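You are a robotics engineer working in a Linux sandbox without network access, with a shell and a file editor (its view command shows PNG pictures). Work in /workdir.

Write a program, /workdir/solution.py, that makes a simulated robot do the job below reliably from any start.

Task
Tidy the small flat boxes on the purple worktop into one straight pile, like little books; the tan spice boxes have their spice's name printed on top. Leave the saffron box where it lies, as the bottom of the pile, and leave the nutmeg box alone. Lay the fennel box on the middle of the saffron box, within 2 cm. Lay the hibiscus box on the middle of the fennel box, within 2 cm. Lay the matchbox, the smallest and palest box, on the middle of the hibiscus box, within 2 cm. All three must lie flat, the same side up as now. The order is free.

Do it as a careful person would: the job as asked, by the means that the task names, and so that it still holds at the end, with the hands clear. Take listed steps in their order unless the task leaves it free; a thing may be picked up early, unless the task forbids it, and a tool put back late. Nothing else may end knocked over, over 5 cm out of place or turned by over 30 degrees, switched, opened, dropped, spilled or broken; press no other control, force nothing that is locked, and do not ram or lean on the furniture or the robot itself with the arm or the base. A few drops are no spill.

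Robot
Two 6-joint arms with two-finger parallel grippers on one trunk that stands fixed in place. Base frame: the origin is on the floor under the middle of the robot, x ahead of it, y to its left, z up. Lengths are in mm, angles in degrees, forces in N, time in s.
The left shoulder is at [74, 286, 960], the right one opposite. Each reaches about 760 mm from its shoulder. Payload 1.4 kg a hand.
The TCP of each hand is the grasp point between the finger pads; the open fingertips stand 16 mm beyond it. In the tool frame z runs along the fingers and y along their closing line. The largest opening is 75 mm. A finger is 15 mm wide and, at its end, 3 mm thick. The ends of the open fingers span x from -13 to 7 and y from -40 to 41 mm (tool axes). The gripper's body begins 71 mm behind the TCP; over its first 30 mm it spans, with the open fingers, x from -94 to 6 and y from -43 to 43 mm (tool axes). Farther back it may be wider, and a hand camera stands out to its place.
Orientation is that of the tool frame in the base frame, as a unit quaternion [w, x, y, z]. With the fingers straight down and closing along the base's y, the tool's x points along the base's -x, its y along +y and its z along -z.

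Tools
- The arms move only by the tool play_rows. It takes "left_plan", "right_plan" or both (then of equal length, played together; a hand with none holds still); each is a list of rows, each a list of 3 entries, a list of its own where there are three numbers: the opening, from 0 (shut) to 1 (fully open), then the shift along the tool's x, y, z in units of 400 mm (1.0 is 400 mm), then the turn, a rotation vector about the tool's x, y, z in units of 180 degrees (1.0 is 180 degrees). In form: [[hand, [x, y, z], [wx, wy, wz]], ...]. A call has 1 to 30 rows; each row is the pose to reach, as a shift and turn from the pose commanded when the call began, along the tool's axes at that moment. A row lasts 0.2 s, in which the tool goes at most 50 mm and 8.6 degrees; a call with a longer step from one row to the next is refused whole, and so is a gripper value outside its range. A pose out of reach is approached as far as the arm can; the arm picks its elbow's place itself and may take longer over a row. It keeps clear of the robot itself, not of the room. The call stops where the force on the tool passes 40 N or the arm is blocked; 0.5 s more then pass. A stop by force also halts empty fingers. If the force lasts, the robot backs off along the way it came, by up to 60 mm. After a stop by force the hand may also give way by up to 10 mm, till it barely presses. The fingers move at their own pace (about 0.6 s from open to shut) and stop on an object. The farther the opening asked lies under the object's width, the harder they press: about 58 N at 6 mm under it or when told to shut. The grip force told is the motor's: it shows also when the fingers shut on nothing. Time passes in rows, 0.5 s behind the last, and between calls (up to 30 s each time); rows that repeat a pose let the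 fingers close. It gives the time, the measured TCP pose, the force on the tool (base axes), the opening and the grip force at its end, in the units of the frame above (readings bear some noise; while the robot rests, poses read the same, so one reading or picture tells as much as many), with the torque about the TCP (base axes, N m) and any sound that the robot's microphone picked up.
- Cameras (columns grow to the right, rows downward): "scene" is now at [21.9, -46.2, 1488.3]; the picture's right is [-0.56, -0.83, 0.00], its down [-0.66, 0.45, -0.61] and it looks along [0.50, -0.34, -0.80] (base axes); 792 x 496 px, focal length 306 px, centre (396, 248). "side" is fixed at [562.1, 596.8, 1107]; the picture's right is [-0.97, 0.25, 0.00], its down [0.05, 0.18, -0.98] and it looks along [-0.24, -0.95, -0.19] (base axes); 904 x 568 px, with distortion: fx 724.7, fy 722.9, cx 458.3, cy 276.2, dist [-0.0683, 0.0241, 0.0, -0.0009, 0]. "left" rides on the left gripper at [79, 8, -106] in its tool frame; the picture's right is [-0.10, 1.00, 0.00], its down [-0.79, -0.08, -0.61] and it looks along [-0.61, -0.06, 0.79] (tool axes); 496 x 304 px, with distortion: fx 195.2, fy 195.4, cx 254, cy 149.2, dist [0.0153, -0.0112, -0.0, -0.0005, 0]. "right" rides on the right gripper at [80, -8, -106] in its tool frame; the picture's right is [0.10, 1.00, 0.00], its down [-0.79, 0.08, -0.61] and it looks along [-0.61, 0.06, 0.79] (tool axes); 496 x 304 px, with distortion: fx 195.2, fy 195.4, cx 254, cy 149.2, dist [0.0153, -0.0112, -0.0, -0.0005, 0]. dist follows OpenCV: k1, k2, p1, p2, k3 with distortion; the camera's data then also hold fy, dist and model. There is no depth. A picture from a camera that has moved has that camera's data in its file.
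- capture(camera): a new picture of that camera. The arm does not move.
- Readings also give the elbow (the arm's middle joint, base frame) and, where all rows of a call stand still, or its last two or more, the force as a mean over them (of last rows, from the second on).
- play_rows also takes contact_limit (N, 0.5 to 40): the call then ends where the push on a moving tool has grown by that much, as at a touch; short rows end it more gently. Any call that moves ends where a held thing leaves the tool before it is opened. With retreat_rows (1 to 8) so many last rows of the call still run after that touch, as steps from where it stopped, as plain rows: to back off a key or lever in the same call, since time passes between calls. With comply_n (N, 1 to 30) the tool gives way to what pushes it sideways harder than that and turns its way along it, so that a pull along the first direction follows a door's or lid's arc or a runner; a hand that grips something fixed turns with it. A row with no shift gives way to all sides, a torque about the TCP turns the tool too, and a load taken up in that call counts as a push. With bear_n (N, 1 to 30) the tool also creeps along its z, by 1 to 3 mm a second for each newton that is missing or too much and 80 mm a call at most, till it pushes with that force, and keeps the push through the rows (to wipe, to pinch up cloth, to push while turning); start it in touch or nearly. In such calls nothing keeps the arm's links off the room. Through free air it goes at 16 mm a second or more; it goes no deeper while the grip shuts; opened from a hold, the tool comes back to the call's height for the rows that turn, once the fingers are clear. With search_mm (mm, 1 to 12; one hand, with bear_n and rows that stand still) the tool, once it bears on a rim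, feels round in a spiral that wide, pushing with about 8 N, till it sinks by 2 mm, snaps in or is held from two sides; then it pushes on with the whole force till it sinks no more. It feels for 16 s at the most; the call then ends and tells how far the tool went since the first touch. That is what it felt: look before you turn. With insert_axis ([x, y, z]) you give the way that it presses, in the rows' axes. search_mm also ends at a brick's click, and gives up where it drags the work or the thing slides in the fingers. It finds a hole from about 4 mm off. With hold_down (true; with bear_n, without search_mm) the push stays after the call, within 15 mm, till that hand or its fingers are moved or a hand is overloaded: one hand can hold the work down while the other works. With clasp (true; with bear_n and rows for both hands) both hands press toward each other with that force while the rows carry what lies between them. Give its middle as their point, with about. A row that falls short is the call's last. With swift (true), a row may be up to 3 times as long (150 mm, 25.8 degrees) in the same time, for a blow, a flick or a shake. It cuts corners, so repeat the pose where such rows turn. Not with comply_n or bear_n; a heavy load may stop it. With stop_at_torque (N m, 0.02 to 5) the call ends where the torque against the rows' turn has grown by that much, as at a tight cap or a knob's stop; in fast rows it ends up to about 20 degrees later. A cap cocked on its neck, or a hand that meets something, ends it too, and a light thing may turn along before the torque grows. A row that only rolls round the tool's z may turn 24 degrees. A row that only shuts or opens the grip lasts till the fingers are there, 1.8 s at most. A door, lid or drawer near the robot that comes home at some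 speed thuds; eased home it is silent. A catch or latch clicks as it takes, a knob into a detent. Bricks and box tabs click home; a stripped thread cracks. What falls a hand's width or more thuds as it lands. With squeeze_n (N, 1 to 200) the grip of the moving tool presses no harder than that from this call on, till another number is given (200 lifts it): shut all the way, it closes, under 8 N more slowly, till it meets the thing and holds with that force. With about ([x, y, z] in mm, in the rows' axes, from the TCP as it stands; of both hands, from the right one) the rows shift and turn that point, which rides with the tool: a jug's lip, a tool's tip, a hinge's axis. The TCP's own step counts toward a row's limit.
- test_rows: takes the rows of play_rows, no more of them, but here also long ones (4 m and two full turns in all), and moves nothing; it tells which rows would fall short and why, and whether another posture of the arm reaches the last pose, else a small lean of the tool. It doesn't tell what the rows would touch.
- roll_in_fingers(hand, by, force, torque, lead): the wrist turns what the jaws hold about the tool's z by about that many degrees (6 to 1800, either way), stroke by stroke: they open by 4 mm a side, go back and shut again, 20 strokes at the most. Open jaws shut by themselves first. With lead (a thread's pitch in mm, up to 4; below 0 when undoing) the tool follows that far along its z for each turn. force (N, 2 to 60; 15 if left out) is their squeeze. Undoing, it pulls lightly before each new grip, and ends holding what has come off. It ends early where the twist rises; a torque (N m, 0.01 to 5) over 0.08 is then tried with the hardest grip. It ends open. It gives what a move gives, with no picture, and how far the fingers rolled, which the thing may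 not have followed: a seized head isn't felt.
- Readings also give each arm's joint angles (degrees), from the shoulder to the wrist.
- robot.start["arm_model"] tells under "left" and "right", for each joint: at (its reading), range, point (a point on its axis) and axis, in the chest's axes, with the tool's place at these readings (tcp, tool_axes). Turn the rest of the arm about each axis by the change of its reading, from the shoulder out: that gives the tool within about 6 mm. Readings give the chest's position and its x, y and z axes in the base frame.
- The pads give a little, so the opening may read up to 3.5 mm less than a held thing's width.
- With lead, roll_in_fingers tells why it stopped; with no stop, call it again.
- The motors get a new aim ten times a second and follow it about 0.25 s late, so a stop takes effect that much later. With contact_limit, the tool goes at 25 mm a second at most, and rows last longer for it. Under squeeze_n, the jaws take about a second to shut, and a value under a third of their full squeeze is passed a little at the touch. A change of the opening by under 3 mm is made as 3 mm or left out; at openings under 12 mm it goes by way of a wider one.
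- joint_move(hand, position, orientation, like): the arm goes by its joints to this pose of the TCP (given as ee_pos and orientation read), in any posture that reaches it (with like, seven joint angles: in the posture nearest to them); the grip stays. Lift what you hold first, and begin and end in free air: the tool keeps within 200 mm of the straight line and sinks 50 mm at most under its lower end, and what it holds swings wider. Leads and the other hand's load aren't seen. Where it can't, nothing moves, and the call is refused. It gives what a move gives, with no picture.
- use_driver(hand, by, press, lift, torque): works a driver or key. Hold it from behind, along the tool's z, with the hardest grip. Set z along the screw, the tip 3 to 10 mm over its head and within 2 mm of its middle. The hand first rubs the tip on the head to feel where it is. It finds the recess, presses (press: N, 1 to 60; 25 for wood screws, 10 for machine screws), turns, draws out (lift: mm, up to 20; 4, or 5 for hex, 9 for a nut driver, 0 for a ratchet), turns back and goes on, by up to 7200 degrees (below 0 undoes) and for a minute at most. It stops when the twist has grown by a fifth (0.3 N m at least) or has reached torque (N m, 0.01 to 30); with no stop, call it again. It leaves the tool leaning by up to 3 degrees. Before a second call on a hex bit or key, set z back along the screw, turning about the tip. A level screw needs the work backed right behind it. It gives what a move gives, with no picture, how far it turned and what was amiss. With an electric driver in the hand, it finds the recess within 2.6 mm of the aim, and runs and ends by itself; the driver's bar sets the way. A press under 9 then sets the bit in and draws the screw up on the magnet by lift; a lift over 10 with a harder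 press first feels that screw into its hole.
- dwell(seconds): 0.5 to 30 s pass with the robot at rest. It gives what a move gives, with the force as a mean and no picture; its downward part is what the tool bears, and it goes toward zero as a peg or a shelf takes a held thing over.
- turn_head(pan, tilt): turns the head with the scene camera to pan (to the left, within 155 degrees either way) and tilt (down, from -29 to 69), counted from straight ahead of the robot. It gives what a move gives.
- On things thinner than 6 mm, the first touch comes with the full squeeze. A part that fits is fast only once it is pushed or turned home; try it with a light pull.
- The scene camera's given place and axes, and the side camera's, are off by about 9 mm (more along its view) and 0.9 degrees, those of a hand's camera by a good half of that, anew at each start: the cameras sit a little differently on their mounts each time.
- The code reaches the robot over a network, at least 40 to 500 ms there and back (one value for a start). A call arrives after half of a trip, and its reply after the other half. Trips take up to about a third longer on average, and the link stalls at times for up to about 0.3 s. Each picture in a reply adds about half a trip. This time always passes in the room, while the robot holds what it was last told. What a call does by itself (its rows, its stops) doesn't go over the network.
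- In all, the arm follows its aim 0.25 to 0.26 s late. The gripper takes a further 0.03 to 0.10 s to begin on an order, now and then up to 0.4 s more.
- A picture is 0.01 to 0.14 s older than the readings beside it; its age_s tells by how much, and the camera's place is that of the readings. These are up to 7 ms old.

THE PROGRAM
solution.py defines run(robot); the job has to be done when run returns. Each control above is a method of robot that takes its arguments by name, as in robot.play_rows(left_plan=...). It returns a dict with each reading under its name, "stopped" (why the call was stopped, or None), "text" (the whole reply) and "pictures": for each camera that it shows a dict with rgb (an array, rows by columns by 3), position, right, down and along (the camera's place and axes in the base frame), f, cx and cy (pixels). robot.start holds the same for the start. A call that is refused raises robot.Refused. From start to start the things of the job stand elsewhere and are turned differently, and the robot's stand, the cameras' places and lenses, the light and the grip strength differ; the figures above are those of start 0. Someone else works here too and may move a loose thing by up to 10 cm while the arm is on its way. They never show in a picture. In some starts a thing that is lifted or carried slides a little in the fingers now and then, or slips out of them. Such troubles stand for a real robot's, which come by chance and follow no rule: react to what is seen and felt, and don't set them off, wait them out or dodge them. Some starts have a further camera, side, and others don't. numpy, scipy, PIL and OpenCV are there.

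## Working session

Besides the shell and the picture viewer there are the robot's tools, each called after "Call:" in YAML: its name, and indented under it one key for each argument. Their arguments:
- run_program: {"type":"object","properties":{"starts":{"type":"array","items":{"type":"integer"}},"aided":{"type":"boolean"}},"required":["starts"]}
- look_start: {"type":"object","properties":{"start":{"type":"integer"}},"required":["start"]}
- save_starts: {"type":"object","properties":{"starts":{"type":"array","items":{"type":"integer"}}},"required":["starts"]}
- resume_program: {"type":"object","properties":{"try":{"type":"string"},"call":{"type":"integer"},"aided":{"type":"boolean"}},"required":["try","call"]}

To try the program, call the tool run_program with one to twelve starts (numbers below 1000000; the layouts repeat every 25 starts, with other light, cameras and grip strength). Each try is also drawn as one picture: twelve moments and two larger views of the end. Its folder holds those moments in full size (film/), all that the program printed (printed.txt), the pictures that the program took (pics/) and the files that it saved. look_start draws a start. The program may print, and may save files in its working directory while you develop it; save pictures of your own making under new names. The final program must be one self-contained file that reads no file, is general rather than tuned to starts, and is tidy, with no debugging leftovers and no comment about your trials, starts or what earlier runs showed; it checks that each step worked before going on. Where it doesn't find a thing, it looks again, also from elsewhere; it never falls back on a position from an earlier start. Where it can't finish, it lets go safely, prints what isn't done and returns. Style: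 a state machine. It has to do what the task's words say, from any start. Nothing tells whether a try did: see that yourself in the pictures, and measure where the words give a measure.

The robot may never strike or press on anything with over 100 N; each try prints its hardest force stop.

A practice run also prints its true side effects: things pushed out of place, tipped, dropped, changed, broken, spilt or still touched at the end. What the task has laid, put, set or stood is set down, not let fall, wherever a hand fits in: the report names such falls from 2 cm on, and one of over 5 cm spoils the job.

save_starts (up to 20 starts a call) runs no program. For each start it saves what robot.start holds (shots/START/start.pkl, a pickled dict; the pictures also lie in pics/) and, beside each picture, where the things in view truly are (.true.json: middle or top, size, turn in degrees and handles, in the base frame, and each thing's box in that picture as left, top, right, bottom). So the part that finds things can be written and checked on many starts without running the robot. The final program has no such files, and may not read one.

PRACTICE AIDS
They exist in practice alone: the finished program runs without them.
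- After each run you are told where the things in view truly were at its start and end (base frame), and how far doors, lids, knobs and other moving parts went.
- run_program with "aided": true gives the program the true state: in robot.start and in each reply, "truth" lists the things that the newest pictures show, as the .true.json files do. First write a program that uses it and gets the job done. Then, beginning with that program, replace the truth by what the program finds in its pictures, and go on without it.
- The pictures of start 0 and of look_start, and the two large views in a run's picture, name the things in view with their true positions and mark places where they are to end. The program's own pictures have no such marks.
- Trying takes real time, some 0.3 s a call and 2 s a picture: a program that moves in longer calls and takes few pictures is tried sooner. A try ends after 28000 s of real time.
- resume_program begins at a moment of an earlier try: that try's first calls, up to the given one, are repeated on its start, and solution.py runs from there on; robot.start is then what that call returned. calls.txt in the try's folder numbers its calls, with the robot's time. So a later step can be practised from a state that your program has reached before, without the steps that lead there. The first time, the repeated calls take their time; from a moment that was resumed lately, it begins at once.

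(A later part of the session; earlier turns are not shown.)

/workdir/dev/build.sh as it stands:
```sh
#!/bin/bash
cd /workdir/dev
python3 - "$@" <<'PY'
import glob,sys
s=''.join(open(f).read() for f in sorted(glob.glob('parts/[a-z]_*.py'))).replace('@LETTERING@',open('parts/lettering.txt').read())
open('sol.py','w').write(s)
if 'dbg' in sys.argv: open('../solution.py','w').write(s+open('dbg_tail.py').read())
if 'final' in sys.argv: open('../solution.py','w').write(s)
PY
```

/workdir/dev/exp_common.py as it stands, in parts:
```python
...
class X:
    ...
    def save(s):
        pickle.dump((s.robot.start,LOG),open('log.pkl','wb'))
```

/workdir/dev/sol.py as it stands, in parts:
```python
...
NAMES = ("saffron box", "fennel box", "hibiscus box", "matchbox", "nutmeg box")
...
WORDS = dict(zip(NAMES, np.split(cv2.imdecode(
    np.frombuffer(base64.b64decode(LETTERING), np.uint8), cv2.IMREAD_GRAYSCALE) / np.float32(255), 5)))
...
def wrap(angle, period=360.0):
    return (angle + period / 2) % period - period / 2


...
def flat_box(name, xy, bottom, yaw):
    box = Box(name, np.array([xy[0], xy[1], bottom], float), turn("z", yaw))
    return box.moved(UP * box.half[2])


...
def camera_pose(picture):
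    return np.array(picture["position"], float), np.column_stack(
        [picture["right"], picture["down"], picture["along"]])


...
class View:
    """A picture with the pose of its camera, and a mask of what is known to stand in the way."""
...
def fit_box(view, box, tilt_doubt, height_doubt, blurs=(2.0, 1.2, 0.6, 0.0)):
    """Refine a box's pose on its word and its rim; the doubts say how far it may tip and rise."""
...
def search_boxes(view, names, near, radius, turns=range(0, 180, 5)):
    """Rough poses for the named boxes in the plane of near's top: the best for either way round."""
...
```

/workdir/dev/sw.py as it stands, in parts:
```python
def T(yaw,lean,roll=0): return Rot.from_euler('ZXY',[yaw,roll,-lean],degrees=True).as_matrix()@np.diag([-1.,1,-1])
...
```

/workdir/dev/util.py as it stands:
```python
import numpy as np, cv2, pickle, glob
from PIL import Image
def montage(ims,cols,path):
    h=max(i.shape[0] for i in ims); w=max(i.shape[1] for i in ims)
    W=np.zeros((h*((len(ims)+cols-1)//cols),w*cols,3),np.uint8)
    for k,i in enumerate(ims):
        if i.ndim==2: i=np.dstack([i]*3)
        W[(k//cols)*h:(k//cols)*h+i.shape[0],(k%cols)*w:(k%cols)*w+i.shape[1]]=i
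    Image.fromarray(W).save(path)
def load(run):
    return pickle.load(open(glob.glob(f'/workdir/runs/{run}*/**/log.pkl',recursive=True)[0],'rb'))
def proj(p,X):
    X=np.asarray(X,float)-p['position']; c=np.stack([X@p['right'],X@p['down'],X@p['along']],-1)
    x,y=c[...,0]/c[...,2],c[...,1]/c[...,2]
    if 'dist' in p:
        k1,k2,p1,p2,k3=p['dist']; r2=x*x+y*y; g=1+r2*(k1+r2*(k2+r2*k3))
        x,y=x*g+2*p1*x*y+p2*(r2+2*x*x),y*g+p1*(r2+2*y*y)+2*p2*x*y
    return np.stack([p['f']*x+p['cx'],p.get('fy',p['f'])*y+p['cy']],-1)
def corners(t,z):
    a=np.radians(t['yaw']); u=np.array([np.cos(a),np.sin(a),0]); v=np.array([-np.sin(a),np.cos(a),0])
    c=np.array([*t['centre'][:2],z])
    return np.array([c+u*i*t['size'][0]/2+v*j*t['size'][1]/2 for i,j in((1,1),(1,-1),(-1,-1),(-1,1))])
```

View /tmp/a.png

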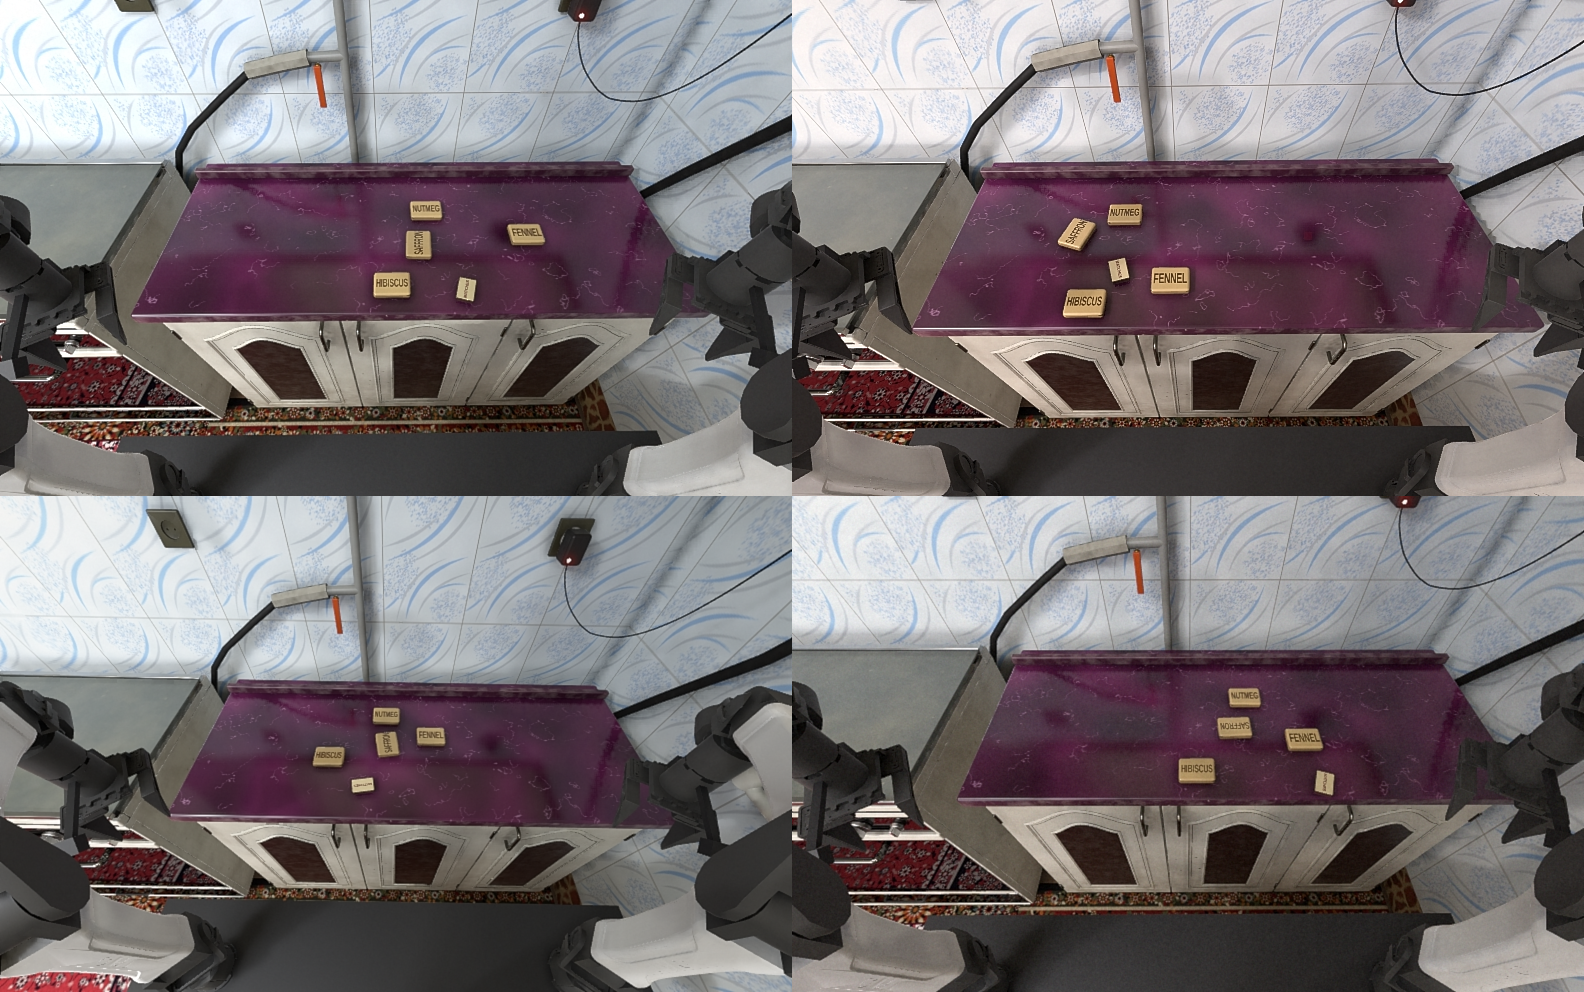

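View /tmp/b.png

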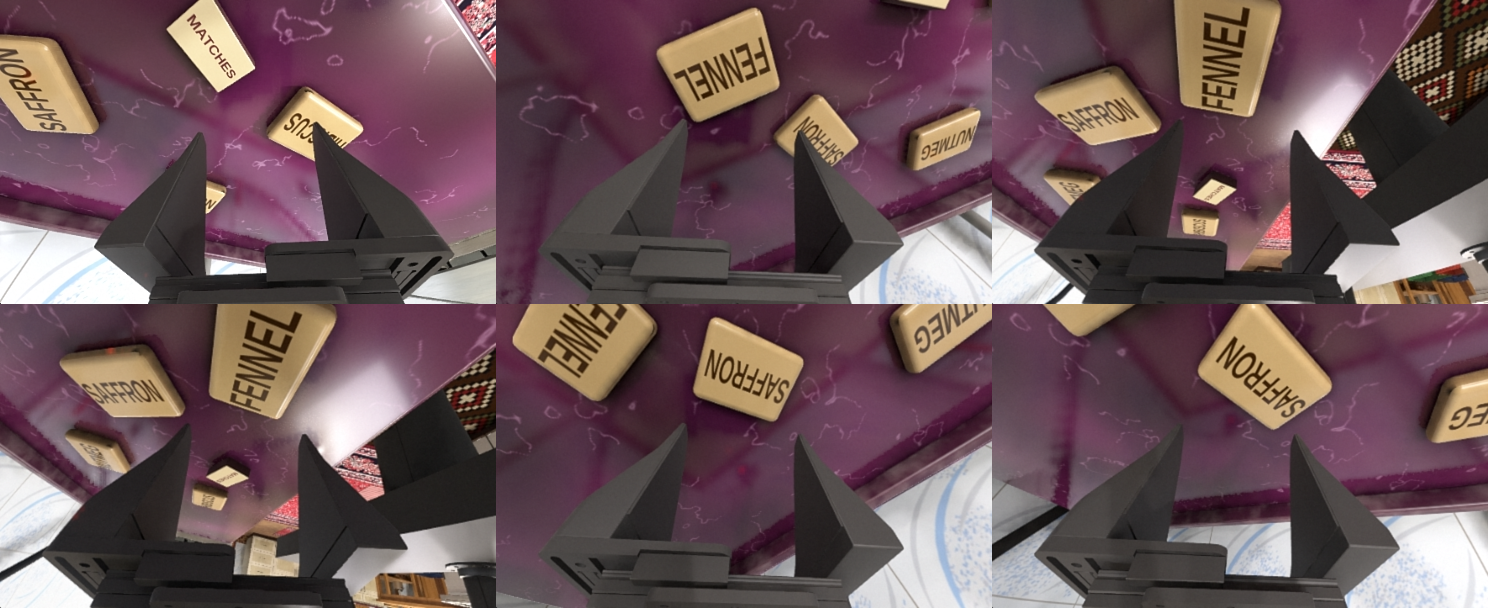

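```bash
cd /workdir/dev; bash build.sh; cat > t_survey.py <<'EOF'
import time, sys
from util import *
from sol import *
np.set_printoptions(precision=2,suppress=True,linewidth=200)
def on_plane(view,pixels,z):
    rays=np.column_stack([(pixels-view.middle)/view.focal,np.ones(len(pixels))])@view.axes.T
    return view.position+rays*((z-view.position[2])/rays[:,2])[:,None]
ims=[]
for s in (25,26,27,28,29,30,31,32,33,34,35,37):
    st,L=load(f'006_start{s}')
    r=[r for n,t,r in L if t=='survey' and n=='capture'][0]
    p=r['pictures']['scene']; T={t['name']:t for t in r['truth'] if 'size' in t}
    v=View(p,*camera_pose(p))
    t0=time.time()
    purple=(v.red-v.green>14)&(v.tan<-10)&(v.red>v.blue-10)
    purple=cv2.morphologyEx(purple.astype(np.uint8),cv2.MORPH_OPEN,np.ones((3,3)))
    n,lab,stats,_=cv2.connectedComponentsWithStats(purple)
    k=1+stats[1:,4].argmax()
    hull=cv2.convexHull(np.argwhere(lab==k)[:,::-1].astype(np.int32))
    top=cv2.fillConvexPoly(np.zeros_like(purple),hull,1)
    blobs=cv2.morphologyEx(((v.tan>8)&(top>0)&(v.green>70)).astype(np.uint8),cv2.MORPH_CLOSE,np.ones((3,3)))
    blobs=cv2.morphologyEx(blobs,cv2.MORPH_OPEN,np.ones((3,3)))
    n,lab,stats,cen=cv2.connectedComponentsWithStats(blobs)
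    im=p['rgb'].copy(); cv2.polylines(im,[hull],True,(0,255,0)); im[blobs>0]=(255,0,0); ims.append(im[130:370])
    print(s,'areas',stats[1:,4])
    for c,a in zip(cen[1:],stats[1:,4]):
        if a<60: continue
        near=flat_box('fennel box',on_plane(v,c[None],839)[0],825,0)
        C=search_boxes(v,NAMES,near,14)
        F=sorted([fit_box(v,b,0.05,0.05,(0.8,0.4,0)) for b in C],key=lambda b:-b.score)
        b=F[0]; t=T.get(b.name)
        print('  ',C[0].name[:4],round(C[0].score,2),[ (x.name[:3],round(x.score,2)) for x in C[1:3]],'|',[(x.name[:3],round(x.score,2)) for x in F[:3]], t and (b.centre-t['centre']), t and round(wrap(b.yaw-t['yaw']),1))
    print(time.time()-t0)
montage(ims,2,'/tmp/a.png')
EOF
python3 t_survey.py
```

```text
25 areas [589 703 701 934 384]
   saff 1.33 [('hib', 1.28), ('hib', 1.26)] | [('hib', 0.71), ('saf', 0.68), ('hib', 0.67)] [207.66 -72.46  -0.  ] 0.6
   fenn 1.56 [('hib', 1.34), ('fen', 1.31)] | [('fen', 0.94), ('fen', 0.59), ('hib', 0.55)] [-15.02  19.29  -0.  ] 0.6
   saff 1.66 [('saf', 1.66), ('hib', 1.54)] | [('saf', 0.85), ('saf', 0.85), ('hib', 0.67)] [-16.48  14.88  -0.  ] 0.3
   hibi 1.7 [('hib', 1.51), ('saf', 1.5)] | [('hib', 0.86), ('hib', 0.6), ('saf', 0.58)] [-14.61  12.66  -0.  ] 0.6
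   nutm 1.54 [('nut', 1.5), ('mat', 1.21)] | [('saf', 0.1), ('saf', 0.08), ('nut', 0.06)] [-132.82  -84.31    0.  ] -15.9
1.7004854679107666
26 areas [ 691  731  362 1026 1125]
   hibi 1.38 [('hib', 1.37), ('saf', 1.35)] | [('saf', 0.54), ('hib', 0.53), ('fen', 0.5)] [  72.6  -105.62    0.  ] -70.1
   saff 1.62 [('hib', 1.44), ('hib', 1.42)] | [('saf', 0.78), ('hib', 0.6), ('hib', 0.55)] [11.13 -0.22  0.  ] 0.5
   nutm 1.53 [('nut', 1.46), ('mat', 1.18)] | [('saf', 0.11), ('nut', 0.08), ('nut', 0.07)] [ -88.5  -108.22   -0.  ] 30.9
   fenn 1.72 [('fen', 1.39), ('hib', 1.33)] | [('fen', 0.88), ('fen', 0.57), ('hib', 0.36)] [11.76 -2.77  0.  ] 0.4
   hibi 1.72 [('saf', 1.47), ('saf', 1.46)] | [('hib', 0.78), ('hib', 0.51), ('saf', 0.51)] [ 9.5  -1.06  0.  ] 0.1
1.5488781929016113
27 areas [ 610  649  343  863 1002]
   saff 1.35 [('hib', 1.34), ('hib', 1.33)] | [('hib', 0.71), ('saf', 0.71), ('hib', 0.69)] [ 168.06 -183.58    0.  ] -179.4
   saff 1.63 [('hib', 1.5), ('hib', 1.41)] | [('saf', 0.92), ('hib', 0.72), ('hib', 0.7)] [ 3.13 -5.72  0.  ] 0.4
   nutm 1.58 [('nut', 1.53), ('mat', 1.18)] | [('saf', 0.13), ('saf', 0.12), ('mat', 0.1)] [-94.31 128.12  -0.  ] 11.7
   hibi 1.66 [('saf', 1.44), ('hib', 1.43)] | [('hib', 0.88), ('hib', 0.64), ('saf', 0.64)] [-4.93 -5.47  0.  ] 0.4
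   fenn 1.66 [('fen', 1.4), ('hib', 1.3)] | [('fen', 0.89), ('fen', 0.56), ('hib', 0.39)] [-0.55 -7.81  0.  ] 0.5
1.5375394821166992
28 areas [ 745  868 1062 1036  424]
   hibi 1.39 [('saf', 1.38), ('hib', 1.38)] | [('hib', 0.49), ('hib', 0.47), ('saf', 0.45)] [168.96 -73.54   0.  ] 0.3
   saff 1.7 [('hib', 1.5), ('hib', 1.49)] | [('saf', 0.84), ('hib', 0.58), ('hib', 0.57)] [ 4.67 -8.55  0.  ] -0.3
   hibi 1.7 [('hib', 1.48), ('saf', 1.47)] | [('hib', 0.84), ('hib', 0.58), ('saf', 0.55)] [ 3.44 -5.74  0.  ] 0.2
   fenn 1.69 [('fen', 1.38), ('saf', 1.37)] | [('fen', 0.88), ('fen', 0.57), ('hib', 0.3)] [ 3.03 -9.38  0.  ] -0.2
   nutm 1.56 [('nut', 1.49), ('mat', 1.16)] | [('saf', 0.19), ('saf', 0.15), ('nut', 0.1)] [-102.85   98.2    -0.  ] -141.8
1.5748114585876465
29 areas [463 604 630 692 294]
   saff 1.34 [('hib', 1.33), ('fen', 1.29)] | [('hib', 0.7), ('hib', 0.67), ('saf', 0.66)] [157.06 -96.21   0.  ] 179.7
   hibi 1.65 [('saf', 1.47), ('saf', 1.43)] | [('hib', 0.82), ('saf', 0.62), ('saf', 0.6)] [6.87 3.81 0.  ] -0.2
   saff 1.7 [('hib', 1.49), ('hib', 1.48)] | [('saf', 0.86), ('hib', 0.64), ('hib', 0.62)] [5.75 3.09 0.  ] -0.8
   fenn 1.72 [('fen', 1.44), ('saf', 1.4)] | [('fen', 0.85), ('fen', 0.57), ('hib', 0.37)] [ 4.24  2.96 -0.  ] -0.3
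   nutm 1.5 [('nut', 1.48), ('mat', 1.16)] | [('saf', 0.19), ('saf', 0.16), ('nut', 0.09)] [-77.46 103.18  -0.  ] -111.6
1.5481493473052979
30 areas [ 786  977  975  443 1396]
   saff 1.43 [('hib', 1.42), ('hib', 1.36)] | [('hib', 0.55), ('hib', 0.53), ('saf', 0.51)] [267.68 -98.45   0.  ] -0.3
   fenn 1.64 [('fen', 1.4), ('saf', 1.39)] | [('fen', 0.91), ('fen', 0.58), ('hib', 0.38)] [ 5.33  7.85 -0.  ] -0.0
   saff 1.72 [('hib', 1.49), ('hib', 1.45)] | [('saf', 0.87), ('hib', 0.54), ('hib', 0.53)] [ 6.55  5.89 -0.  ] 0.3
   nutm 1.44 [('nut', 1.38), ('mat', 1.17)] | [('saf', 0.1), ('nut', 0.09), ('nut', 0.07)] [-80.79  -5.1   -0.  ] -145.9
   hibi 1.67 [('hib', 1.48), ('saf', 1.47)] | [('hib', 0.87), ('saf', 0.51), ('hib', 0.51)] [6.95 5.63 0.  ] 0.0
1.5946824550628662
31 areas [423 495 511 572 302]
   hibi 1.41 [('saf', 1.4), ('hib', 1.33)] | [('hib', 0.78), ('saf', 0.76), ('saf', 0.74)] [ 139.01 -149.56    0.  ] 179.2
   fenn 1.56 [('hib', 1.3), ('hib', 1.3)] | [('fen', 0.92), ('hib', 0.64), ('fen', 0.62)] [-19.52   3.69  -0.  ] -1.0
   saff 1.67 [('hib', 1.57), ('hib', 1.48)] | [('saf', 0.93), ('hib', 0.79), ('hib', 0.74)] [-16.92   2.4    0.  ] -0.9
   hibi 1.63 [('saf', 1.45), ('hib', 1.44)] | [('hib', 0.94), ('saf', 0.76), ('hib', 0.75)] [-12.63   1.71  -0.  ] -1.7
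   nutm 1.53 [('nut', 1.44), ('mat', 1.19)] | [('saf', 0.09), ('mat', 0.09), ('mat', 0.07)] [-152.23   49.89   -0.  ] -94.3
1.542771816253662
32 areas [509 628 700 897 366]
   saff 1.39 [('hib', 1.37), ('fen', 1.33)] | [('hib', 0.71), ('saf', 0.7), ('hib', 0.69)] [ 261.74 -190.94    0.  ] 179.8
   fenn 1.61 [('fen', 1.32), ('saf', 1.28)] | [('fen', 0.85), ('fen', 0.55), ('hib', 0.43)] [-6.05 -2.23  0.  ] 1.0
   saff 1.66 [('saf', 1.63), ('hib', 1.53)] | [('saf', 0.86), ('saf', 0.86), ('hib', 0.62)] [-7.71 -1.02  0.  ] -0.5
   hibi 1.74 [('saf', 1.48), ('saf', 1.47)] | [('hib', 0.85), ('hib', 0.63), ('saf', 0.62)] [-9.9  2.4  0. ] -0.0
   nutm 1.55 [('nut', 1.49), ('mat', 1.17)] | [('saf', 0.16), ('saf', 0.1), ('nut', 0.08)] [-91.03  98.75  -0.  ] 155.7
1.5653181076049805
33 areas [545 705 727 958 418]
   hibi 1.36 [('hib', 1.33), ('saf', 1.32)] | [('hib', 0.72), ('hib', 0.7), ('saf', 0.67)] [ 276.22 -127.91    0.  ] -1.2
   fenn 1.59 [('fen', 1.33), ('hib', 1.25)] | [('fen', 0.85), ('fen', 0.54), ('hib', 0.39)] [-5.71 -1.08  0.  ] -0.0
   saff 1.7 [('hib', 1.55), ('saf', 1.54)] | [('saf', 0.79), ('hib', 0.59), ('hib', 0.51)] [-4.4  -1.45 -0.  ] 1.0
   hibi 1.7 [('saf', 1.46), ('saf', 1.46)] | [('hib', 0.84), ('hib', 0.57), ('saf', 0.56)] [-3.87 -0.78 -0.  ] -0.6
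   nutm 1.54 [('nut', 1.51), ('mat', 1.18)] | [('saf', 0.1), ('saf', 0.09), ('nut', 0.07)] [-158.16  -48.32   -0.  ] -30.3
1.617964744567871
34 areas [677 846 915 977 475]
   hibi 1.37 [('saf', 1.37), ('hib', 1.34)] | [('hib', 0.59), ('saf', 0.58), ('hib', 0.56)] [ 186.52 -195.69   -0.  ] 0.9
   saff 1.76 [('hib', 1.63), ('hib', 1.62)] | [('saf', 0.82), ('hib', 0.59), ('hib', 0.56)] [-14.89  -4.14  -0.  ] 0.5
   fenn 1.7 [('saf', 1.45), ('fen', 1.43)] | [('fen', 0.89), ('fen', 0.58), ('hib', 0.39)] [-12.99   1.84  -0.  ] 0.5
   hibi 1.71 [('saf', 1.52), ('saf', 1.48)] | [('hib', 0.84), ('saf', 0.55), ('hib', 0.53)] [-14.84 -13.01  -0.  ] 0.3
   nutm 1.52 [('nut', 1.48), ('mat', 1.18)] | [('mat', 0.02), ('nut', 0.02), ('hib', 0.02)] [-11.46  -5.09   2.  ] 0.7
1.757932186126709
35 areas [587 698 765 884 390]
   saff 1.32 [('fen', 1.3), ('hib', 1.3)] | [('hib', 0.7), ('saf', 0.69), ('hib', 0.69)] [ 243.32 -128.29    0.  ] -179.8
   saff 1.64 [('hib', 1.44), ('hib', 1.4)] | [('saf', 0.88), ('hib', 0.61), ('hib', 0.61)] [15.54  0.1   0.  ] -0.1
   fenn 1.65 [('fen', 1.29), ('hib', 1.27)] | [('fen', 0.88), ('fen', 0.54), ('saf', 0.39)] [16.29  0.59  0.  ] 0.3
   hibi 1.68 [('hib', 1.47), ('saf', 1.45)] | [('hib', 0.9), ('hib', 0.65), ('saf', 0.61)] [14.69 -0.84  0.  ] 0.3
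   nutm 1.52 [('nut', 1.52), ('mat', 1.2)] | [('saf', 0.12), ('saf', 0.08), ('nut', 0.06)] [-138.48 -181.3    -0.  ] -111.8
1.6609609127044678
37 areas [ 854  889 1061 1202  538]
   saff 1.31 [('fen', 1.3), ('hib', 1.29)] | [('mat', 0.68), ('hib', 0.47), ('fen', 0.47)] [255.22 -90.97   2.  ] -155.4
   saff 1.63 [('hib', 1.42), ('hib', 1.42)] | [('saf', 0.81), ('hib', 0.56), ('hib', 0.51)] [14.07 -0.77  0.  ] -0.7
   hibi 1.56 [('hib', 1.41), ('saf', 1.37)] | [('hib', 0.78), ('hib', 0.53), ('saf', 0.47)] [15.34  9.8   0.  ] -1.5
   fenn 1.58 [('fen', 1.3), ('hib', 1.29)] | [('fen', 0.86), ('fen', 0.56), ('hib', 0.33)] [9.93 3.39 0.  ] -0.8
   nutm 1.59 [('nut', 1.52), ('mat', 1.13)] | [('saf', 0.18), ('saf', 0.18), ('nut', 0.14)] [-198.31  205.99   -0.  ] 178.9
1.6163592338562012
```

```bash
cd /workdir/dev; python3 -c "
from sol import *
from PIL import Image
Image.fromarray((np.vstack(list(WORDS.values()))*255).astype(np.uint8)).resize((456,840)).save('/tmp/b.png')"; cat templ2.py; wc parts/lettering.txt
```

```text
from fit0 import *
import json,base64
views=pickle.load(open('views.pkl','rb'))
nut=[]
for run,c in (('004_start3',[590.,22,833]),('004_start4',[640.,-88,833]),('004_start11',[640.,75,833]),('004_start2',[590.,222,833])):
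    t={'name':'nutmeg box','centre':c,'size':[80.,60,16],'yaw':-90.}
    for f in sorted(glob.glob(f'../runs/{run}/pics/*.json')):
        if 'scene' in f or 'side' in f: continue
        p={k:(np.array(v) if isinstance(v,list) else v) for k,v in json.load(open(f)).items()}; p['rgb']=np.array(Image.open(f[:-4]+'png').convert('RGB'))
        uv=proj(p,corners(t,841)); d=np.array(c)-p['position']; D=np.linalg.norm(d)
        if D>260 or d@p['along']<.6*D or uv[:,1].min()<0 or uv[:,1].max()>170 or -d[2]/D<.6: continue
        q,x,e,k=fitcam(p,[t],6.4)
        print(f[-26:],round(D),round(e,2),k)
        if e<.25 and k>80: nut.append((q,t))
views['nutmeg box']=nut
S=3
X,Y=np.meshgrid((np.arange(76*S)+.5)/S-38,14-(np.arange(28*S)+.5)/S)
out={};ims=[]
for n in ('saffron box','fennel box','hibiscus box','nutmeg box','matchbox'):
    A=[];Wt=[]
    for q,t in views[n]:
        R=Rot.from_euler('z',t['yaw'],degrees=True).as_matrix()
        P=np.dstack([X,Y,X*0+t['size'][2]/2])@R.T+t['centre']; uv=proj(q,P).astype(np.float32)
        if uv[...,1].min()<0: continue
        g=cv2.remap(q['rgb'][...,1].astype(np.float32),uv[...,0],uv[...,1],cv2.INTER_CUBIC)
        paper=cv2.GaussianBlur(cv2.morphologyEx(cv2.GaussianBlur(g,(0,0),1.5),cv2.MORPH_CLOSE,np.ones((21,21))),(0,0),4)
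        ink=1-g/paper
        if n=='matchbox': ink*=np.abs(X)<24.5
        else: ink*=np.abs(X)<35.3
        A.append(ink/np.percentile(ink,98)); Wt.append(np.linalg.norm(uv[40,-1]-uv[40,0])*np.linalg.norm(uv[0,100]-uv[-1,100])/76/28)
    A=np.array(A,np.float32); M=np.median(A,0); Wt=np.array(Wt)
    cc=np.array([np.corrcoef(a.ravel(),M.ravel())[0,1] for a in A]); keep=cc>.8
    A=A[keep];Wt=Wt[keep]
    B=[];sh=[]
    for a in A:
        w=np.eye(2,3,dtype=np.float32); _,w=cv2.findTransformECC(M.astype(np.float32),a,w,cv2.MOTION_AFFINE); sh.append(w@[114,42,1]-[114,42])
        B.append(cv2.warpAffine(a,w,a.shape[::-1],flags=cv2.INTER_CUBIC|cv2.WARP_INVERSE_MAP))
    M=np.average(B,0,Wt**2); M=M+.8*(M-cv2.GaussianBlur(M,(0,0),1.5))
    b=M>.5; ys,xs=np.nonzero(b)
    print(n,len(A),cc.round(2),'shift sd mm',np.std(sh,0)/S,'x',xs.min()/S-38,(xs.max()+1)/S-38,'y',14-ys.min()/S,14-(ys.max()+1)/S)
    out[n]=b; ims+=[np.clip(255-M*200,0,255).astype(np.uint8),(255-b*255).astype(np.uint8)]
sheet=np.vstack(list(out.values())).astype(np.uint8)*255
import zlib
png=cv2.imencode('.png',sheet,[cv2.IMWRITE_PNG_BILEVEL,1,cv2.IMWRITE_PNG_COMPRESSION,9])[1].tobytes()
z=zlib.compress(np.packbits((sheet>0).T).tobytes(),9)
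print(len(png),len(z),len(zlib.compress(np.packbits(sheet>0).tobytes(),9)))
np.save('sheet.npy',sheet)
montage([cv2.resize(i,None,fx=2.5,fy=2.5,interpolation=cv2.INTER_NEAREST) for i in ims],2,'/tmp/a.png')
  27   28 2711 parts/lettering.txt
```

View /tmp/b.png

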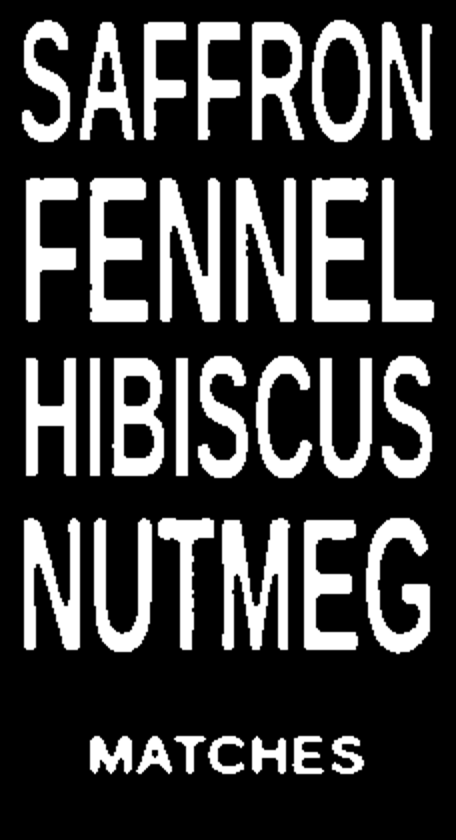

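```bash
cd /workdir/dev; python3 -c "
import numpy as np, cv2, base64, textwrap
s=np.split(np.load('sheet.npy'),5); s=np.vstack([s[i] for i in (0,1,2,4,3)])
png=cv2.imencode('.png',s,[cv2.IMWRITE_PNG_BILEVEL,1,cv2.IMWRITE_PNG_COMPRESSION,9])[1].tobytes()
open('parts/lettering.txt','w').write('\n'.join(textwrap.wrap(base64.b64encode(png).decode(),100)))
"; bash build.sh; python3 t_survey.py | cut -c1-150 | grep -E "nut|mat|area"
```

```text
25 areas [589 703 701 934 384]
   nutm 1.52 [('saf', 1.33), ('hib', 1.28)] | [('nut', 0.93), ('hib', 0.71), ('saf', 0.68)] None None
   fenn 1.56 [('hib', 1.34), ('fen', 1.31)] | [('fen', 0.94), ('nut', 0.6), ('fen', 0.58)] [-15.02  19.29  -0.  ] 0.6
   hibi 1.7 [('hib', 1.51), ('nut', 1.51)] | [('hib', 0.86), ('hib', 0.6), ('saf', 0.58)] [-14.61  12.66  -0.  ] 0.6
   matc 1.92 [('mat', 1.88), ('saf', 1.05)] | [('mat', 0.93), ('mat', 0.87), ('saf', 0.1)] [-14.82  14.99   2.  ] 0.4
26 areas [ 691  731  362 1026 1125]
   nutm 1.62 [('hib', 1.38), ('hib', 1.37)] | [('nut', 0.81), ('saf', 0.54), ('hib', 0.53)] None None
   matc 1.89 [('mat', 1.8), ('saf', 1.06)] | [('mat', 0.9), ('mat', 0.82), ('saf', 0.11)] [ 9.18 -2.66  2.  ] -0.0
   fenn 1.72 [('fen', 1.39), ('nut', 1.38)] | [('fen', 0.88), ('fen', 0.57), ('hib', 0.36)] [11.76 -2.77  0.  ] 0.4
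   hibi 1.72 [('nut', 1.48), ('saf', 1.47)] | [('hib', 0.78), ('hib', 0.51), ('saf', 0.51)] [ 9.5  -1.05  0.  ] 0.1
27 areas [ 610  649  343  863 1002]
   nutm 1.62 [('saf', 1.35), ('hib', 1.34)] | [('nut', 0.92), ('hib', 0.71), ('saf', 0.71)] [ 1.91 -3.72  0.  ] 0.3
   saff 1.63 [('hib', 1.5), ('nut', 1.45)] | [('saf', 0.92), ('hib', 0.72), ('hib', 0.7)] [ 3.14 -5.73  0.  ] 0.4
   matc 1.87 [('mat', 1.81), ('saf', 1.11)] | [('mat', 0.95), ('mat', 0.9), ('saf', 0.13)] [-4.15 -6.71  2.  ] 1.6
   hibi 1.66 [('nut', 1.44), ('saf', 1.44)] | [('hib', 0.88), ('hib', 0.64), ('saf', 0.63)] [-4.94 -5.47  0.  ] 0.4
   fenn 1.66 [('fen', 1.4), ('nut', 1.36)] | [('fen', 0.89), ('fen', 0.56), ('nut', 0.41)] [-0.55 -7.81  0.  ] 0.5
28 areas [ 745  868 1062 1036  424]
   nutm 1.67 [('hib', 1.39), ('saf', 1.38)] | [('nut', 0.81), ('hib', 0.49), ('hib', 0.47)] None None
   saff 1.7 [('nut', 1.52), ('hib', 1.5)] | [('saf', 0.84), ('hib', 0.58), ('hib', 0.57)] [ 4.66 -8.55  0.  ] -0.3
   hibi 1.7 [('nut', 1.49), ('hib', 1.48)] | [('hib', 0.84), ('hib', 0.58), ('saf', 0.55)] [ 3.44 -5.74  0.  ] 0.2
   fenn 1.69 [('fen', 1.38), ('nut', 1.38)] | [('fen', 0.88), ('fen', 0.57), ('nut', 0.35)] [ 3.03 -9.38  0.  ] -0.2
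   matc 1.89 [('mat', 1.8), ('saf', 1.08)] | [('mat', 0.92), ('mat', 0.83), ('saf', 0.19)] [ 1.24 -7.28  2.  ] 0.2
29 areas [463 604 630 692 294]
   nutm 1.55 [('saf', 1.34), ('hib', 1.33)] | [('nut', 0.88), ('hib', 0.7), ('hib', 0.67)] None None
   hibi 1.65 [('saf', 1.47), ('nut', 1.44)] | [('hib', 0.82), ('saf', 0.62), ('saf', 0.6)] [6.87 3.82 0.  ] -0.2
   fenn 1.72 [('fen', 1.44), ('nut', 1.4)] | [('fen', 0.85), ('fen', 0.57), ('nut', 0.43)] [ 4.24  2.96 -0.  ] -0.3
   matc 1.86 [('mat', 1.79), ('saf', 1.07)] | [('mat', 0.92), ('mat', 0.89), ('saf', 0.19)] [4.44 3.34 2.  ] -0.5
30 areas [ 786  977  975  443 1396]
   nutm 1.57 [('saf', 1.43), ('hib', 1.42)] | [('nut', 0.85), ('hib', 0.55), ('hib', 0.53)] None None
   fenn 1.64 [('fen', 1.4), ('saf', 1.39)] | [('fen', 0.91), ('fen', 0.58), ('nut', 0.44)] [ 5.33  7.85 -0.  ] -0.0
   saff 1.72 [('hib', 1.49), ('nut', 1.46)] | [('saf', 0.87), ('hib', 0.54), ('hib', 0.53)] [ 6.55  5.89 -0.  ] 0.3
   matc 1.92 [('mat', 1.85), ('saf', 1.01)] | [('mat', 0.94), ('mat', 0.85), ('saf', 0.1)] [4.75 6.47 2.  ] -0.3
31 areas [423 495 511 572 302]
   nutm 1.56 [('hib', 1.41), ('saf', 1.4)] | [('nut', 0.89), ('hib', 0.78), ('saf', 0.76)] None None
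   fenn 1.56 [('hib', 1.3), ('hib', 1.3)] | [('fen', 0.92), ('nut', 0.65), ('hib', 0.64)] [-19.52   3.69  -0.  ] -1.0
   matc 1.86 [('mat', 1.76), ('saf', 1.08)] | [('mat', 0.93), ('mat', 0.86), ('saf', 0.09)] [-15.36   2.4    2.  ] -0.7
32 areas [509 628 700 897 366]
   nutm 1.62 [('saf', 1.39), ('hib', 1.37)] | [('nut', 0.92), ('hib', 0.71), ('saf', 0.7)] None None
   fenn 1.61 [('fen', 1.32), ('nut', 1.3)] | [('fen', 0.85), ('fen', 0.55), ('hib', 0.43)] [-6.05 -2.23  0.  ] 1.0
   hibi 1.74 [('nut', 1.5), ('saf', 1.48)] | [('hib', 0.85), ('hib', 0.63), ('saf', 0.62)] [-9.9  2.4  0. ] -0.0
   matc 1.89 [('mat', 1.82), ('saf', 1.06)] | [('mat', 0.95), ('mat', 0.88), ('saf', 0.16)] [-11.42  -0.36   2.  ] 0.8
33 areas [545 705 727 958 418]
   nutm 1.62 [('hib', 1.36), ('hib', 1.33)] | [('nut', 0.92), ('hib', 0.72), ('hib', 0.7)] None None
   fenn 1.59 [('fen', 1.33), ('nut', 1.27)] | [('fen', 0.85), ('fen', 0.54), ('nut', 0.41)] [-5.71 -1.08  0.  ] -0.0
   matc 1.89 [('mat', 1.86), ('saf', 1.05)] | [('mat', 0.93), ('mat', 0.86), ('saf', 0.11)] [-5.65 -1.36  2.  ] -0.3
34 areas [677 846 915 977 475]
   nutm 1.57 [('hib', 1.37), ('saf', 1.37)] | [('nut', 0.82), ('hib', 0.59), ('saf', 0.58)] None None
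   fenn 1.7 [('saf', 1.45), ('fen', 1.43)] | [('fen', 0.89), ('fen', 0.58), ('nut', 0.48)] [-12.99   1.84  -0.  ] 0.5
   hibi 1.71 [('saf', 1.52), ('nut', 1.48)] | [('hib', 0.84), ('saf', 0.55), ('hib', 0.53)] [-14.84 -13.01  -0.  ] 0.3
   matc 1.92 [('mat', 1.86), ('saf', 1.04)] | [('mat', 0.91), ('mat', 0.79), ('hib', 0.02)] [-10.86  -4.74   2.  ] 0.5
35 areas [587 698 765 884 390]
   nutm 1.5 [('saf', 1.32), ('fen', 1.3)] | [('nut', 0.95), ('hib', 0.7), ('saf', 0.7)] None None
   saff 1.64 [('nut', 1.46), ('hib', 1.44)] | [('saf', 0.88), ('hib', 0.61), ('hib', 0.61)] [15.54  0.1   0.  ] -0.1
   fenn 1.65 [('fen', 1.29), ('nut', 1.29)] | [('fen', 0.88), ('fen', 0.54), ('nut', 0.45)] [16.29  0.59  0.  ] 0.3
   matc 1.88 [('mat', 1.88), ('saf', 1.03)] | [('mat', 0.92), ('mat', 0.88), ('saf', 0.12)] [13.94  1.62  2.  ] 0.7
37 areas [ 854  889 1061 1202  538]
   nutm 1.51 [('saf', 1.31), ('fen', 1.3)] | [('nut', 0.79), ('hib', 0.47), ('nut', 0.47)] None None
   saff 1.63 [('nut', 1.43), ('hib', 1.42)] | [('saf', 0.81), ('hib', 0.56), ('hib', 0.51)] [14.07 -0.77  0.  ] -0.7
   hibi 1.56 [('hib', 1.41), ('nut', 1.38)] | [('hib', 0.78), ('hib', 0.53), ('nut', 0.5)] [15.33  9.8   0.  ] -1.5
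   fenn 1.58 [('nut', 1.33), ('nut', 1.32)] | [('fen', 0.86), ('fen', 0.56), ('hib', 0.33)] [9.93 3.39 0.  ] -0.8
   matc 1.85 [('mat', 1.78), ('saf', 1.12)] | [('mat', 0.92), ('mat', 0.84), ('saf', 0.18)] [7.8  7.05 2.  ] -0.1
```

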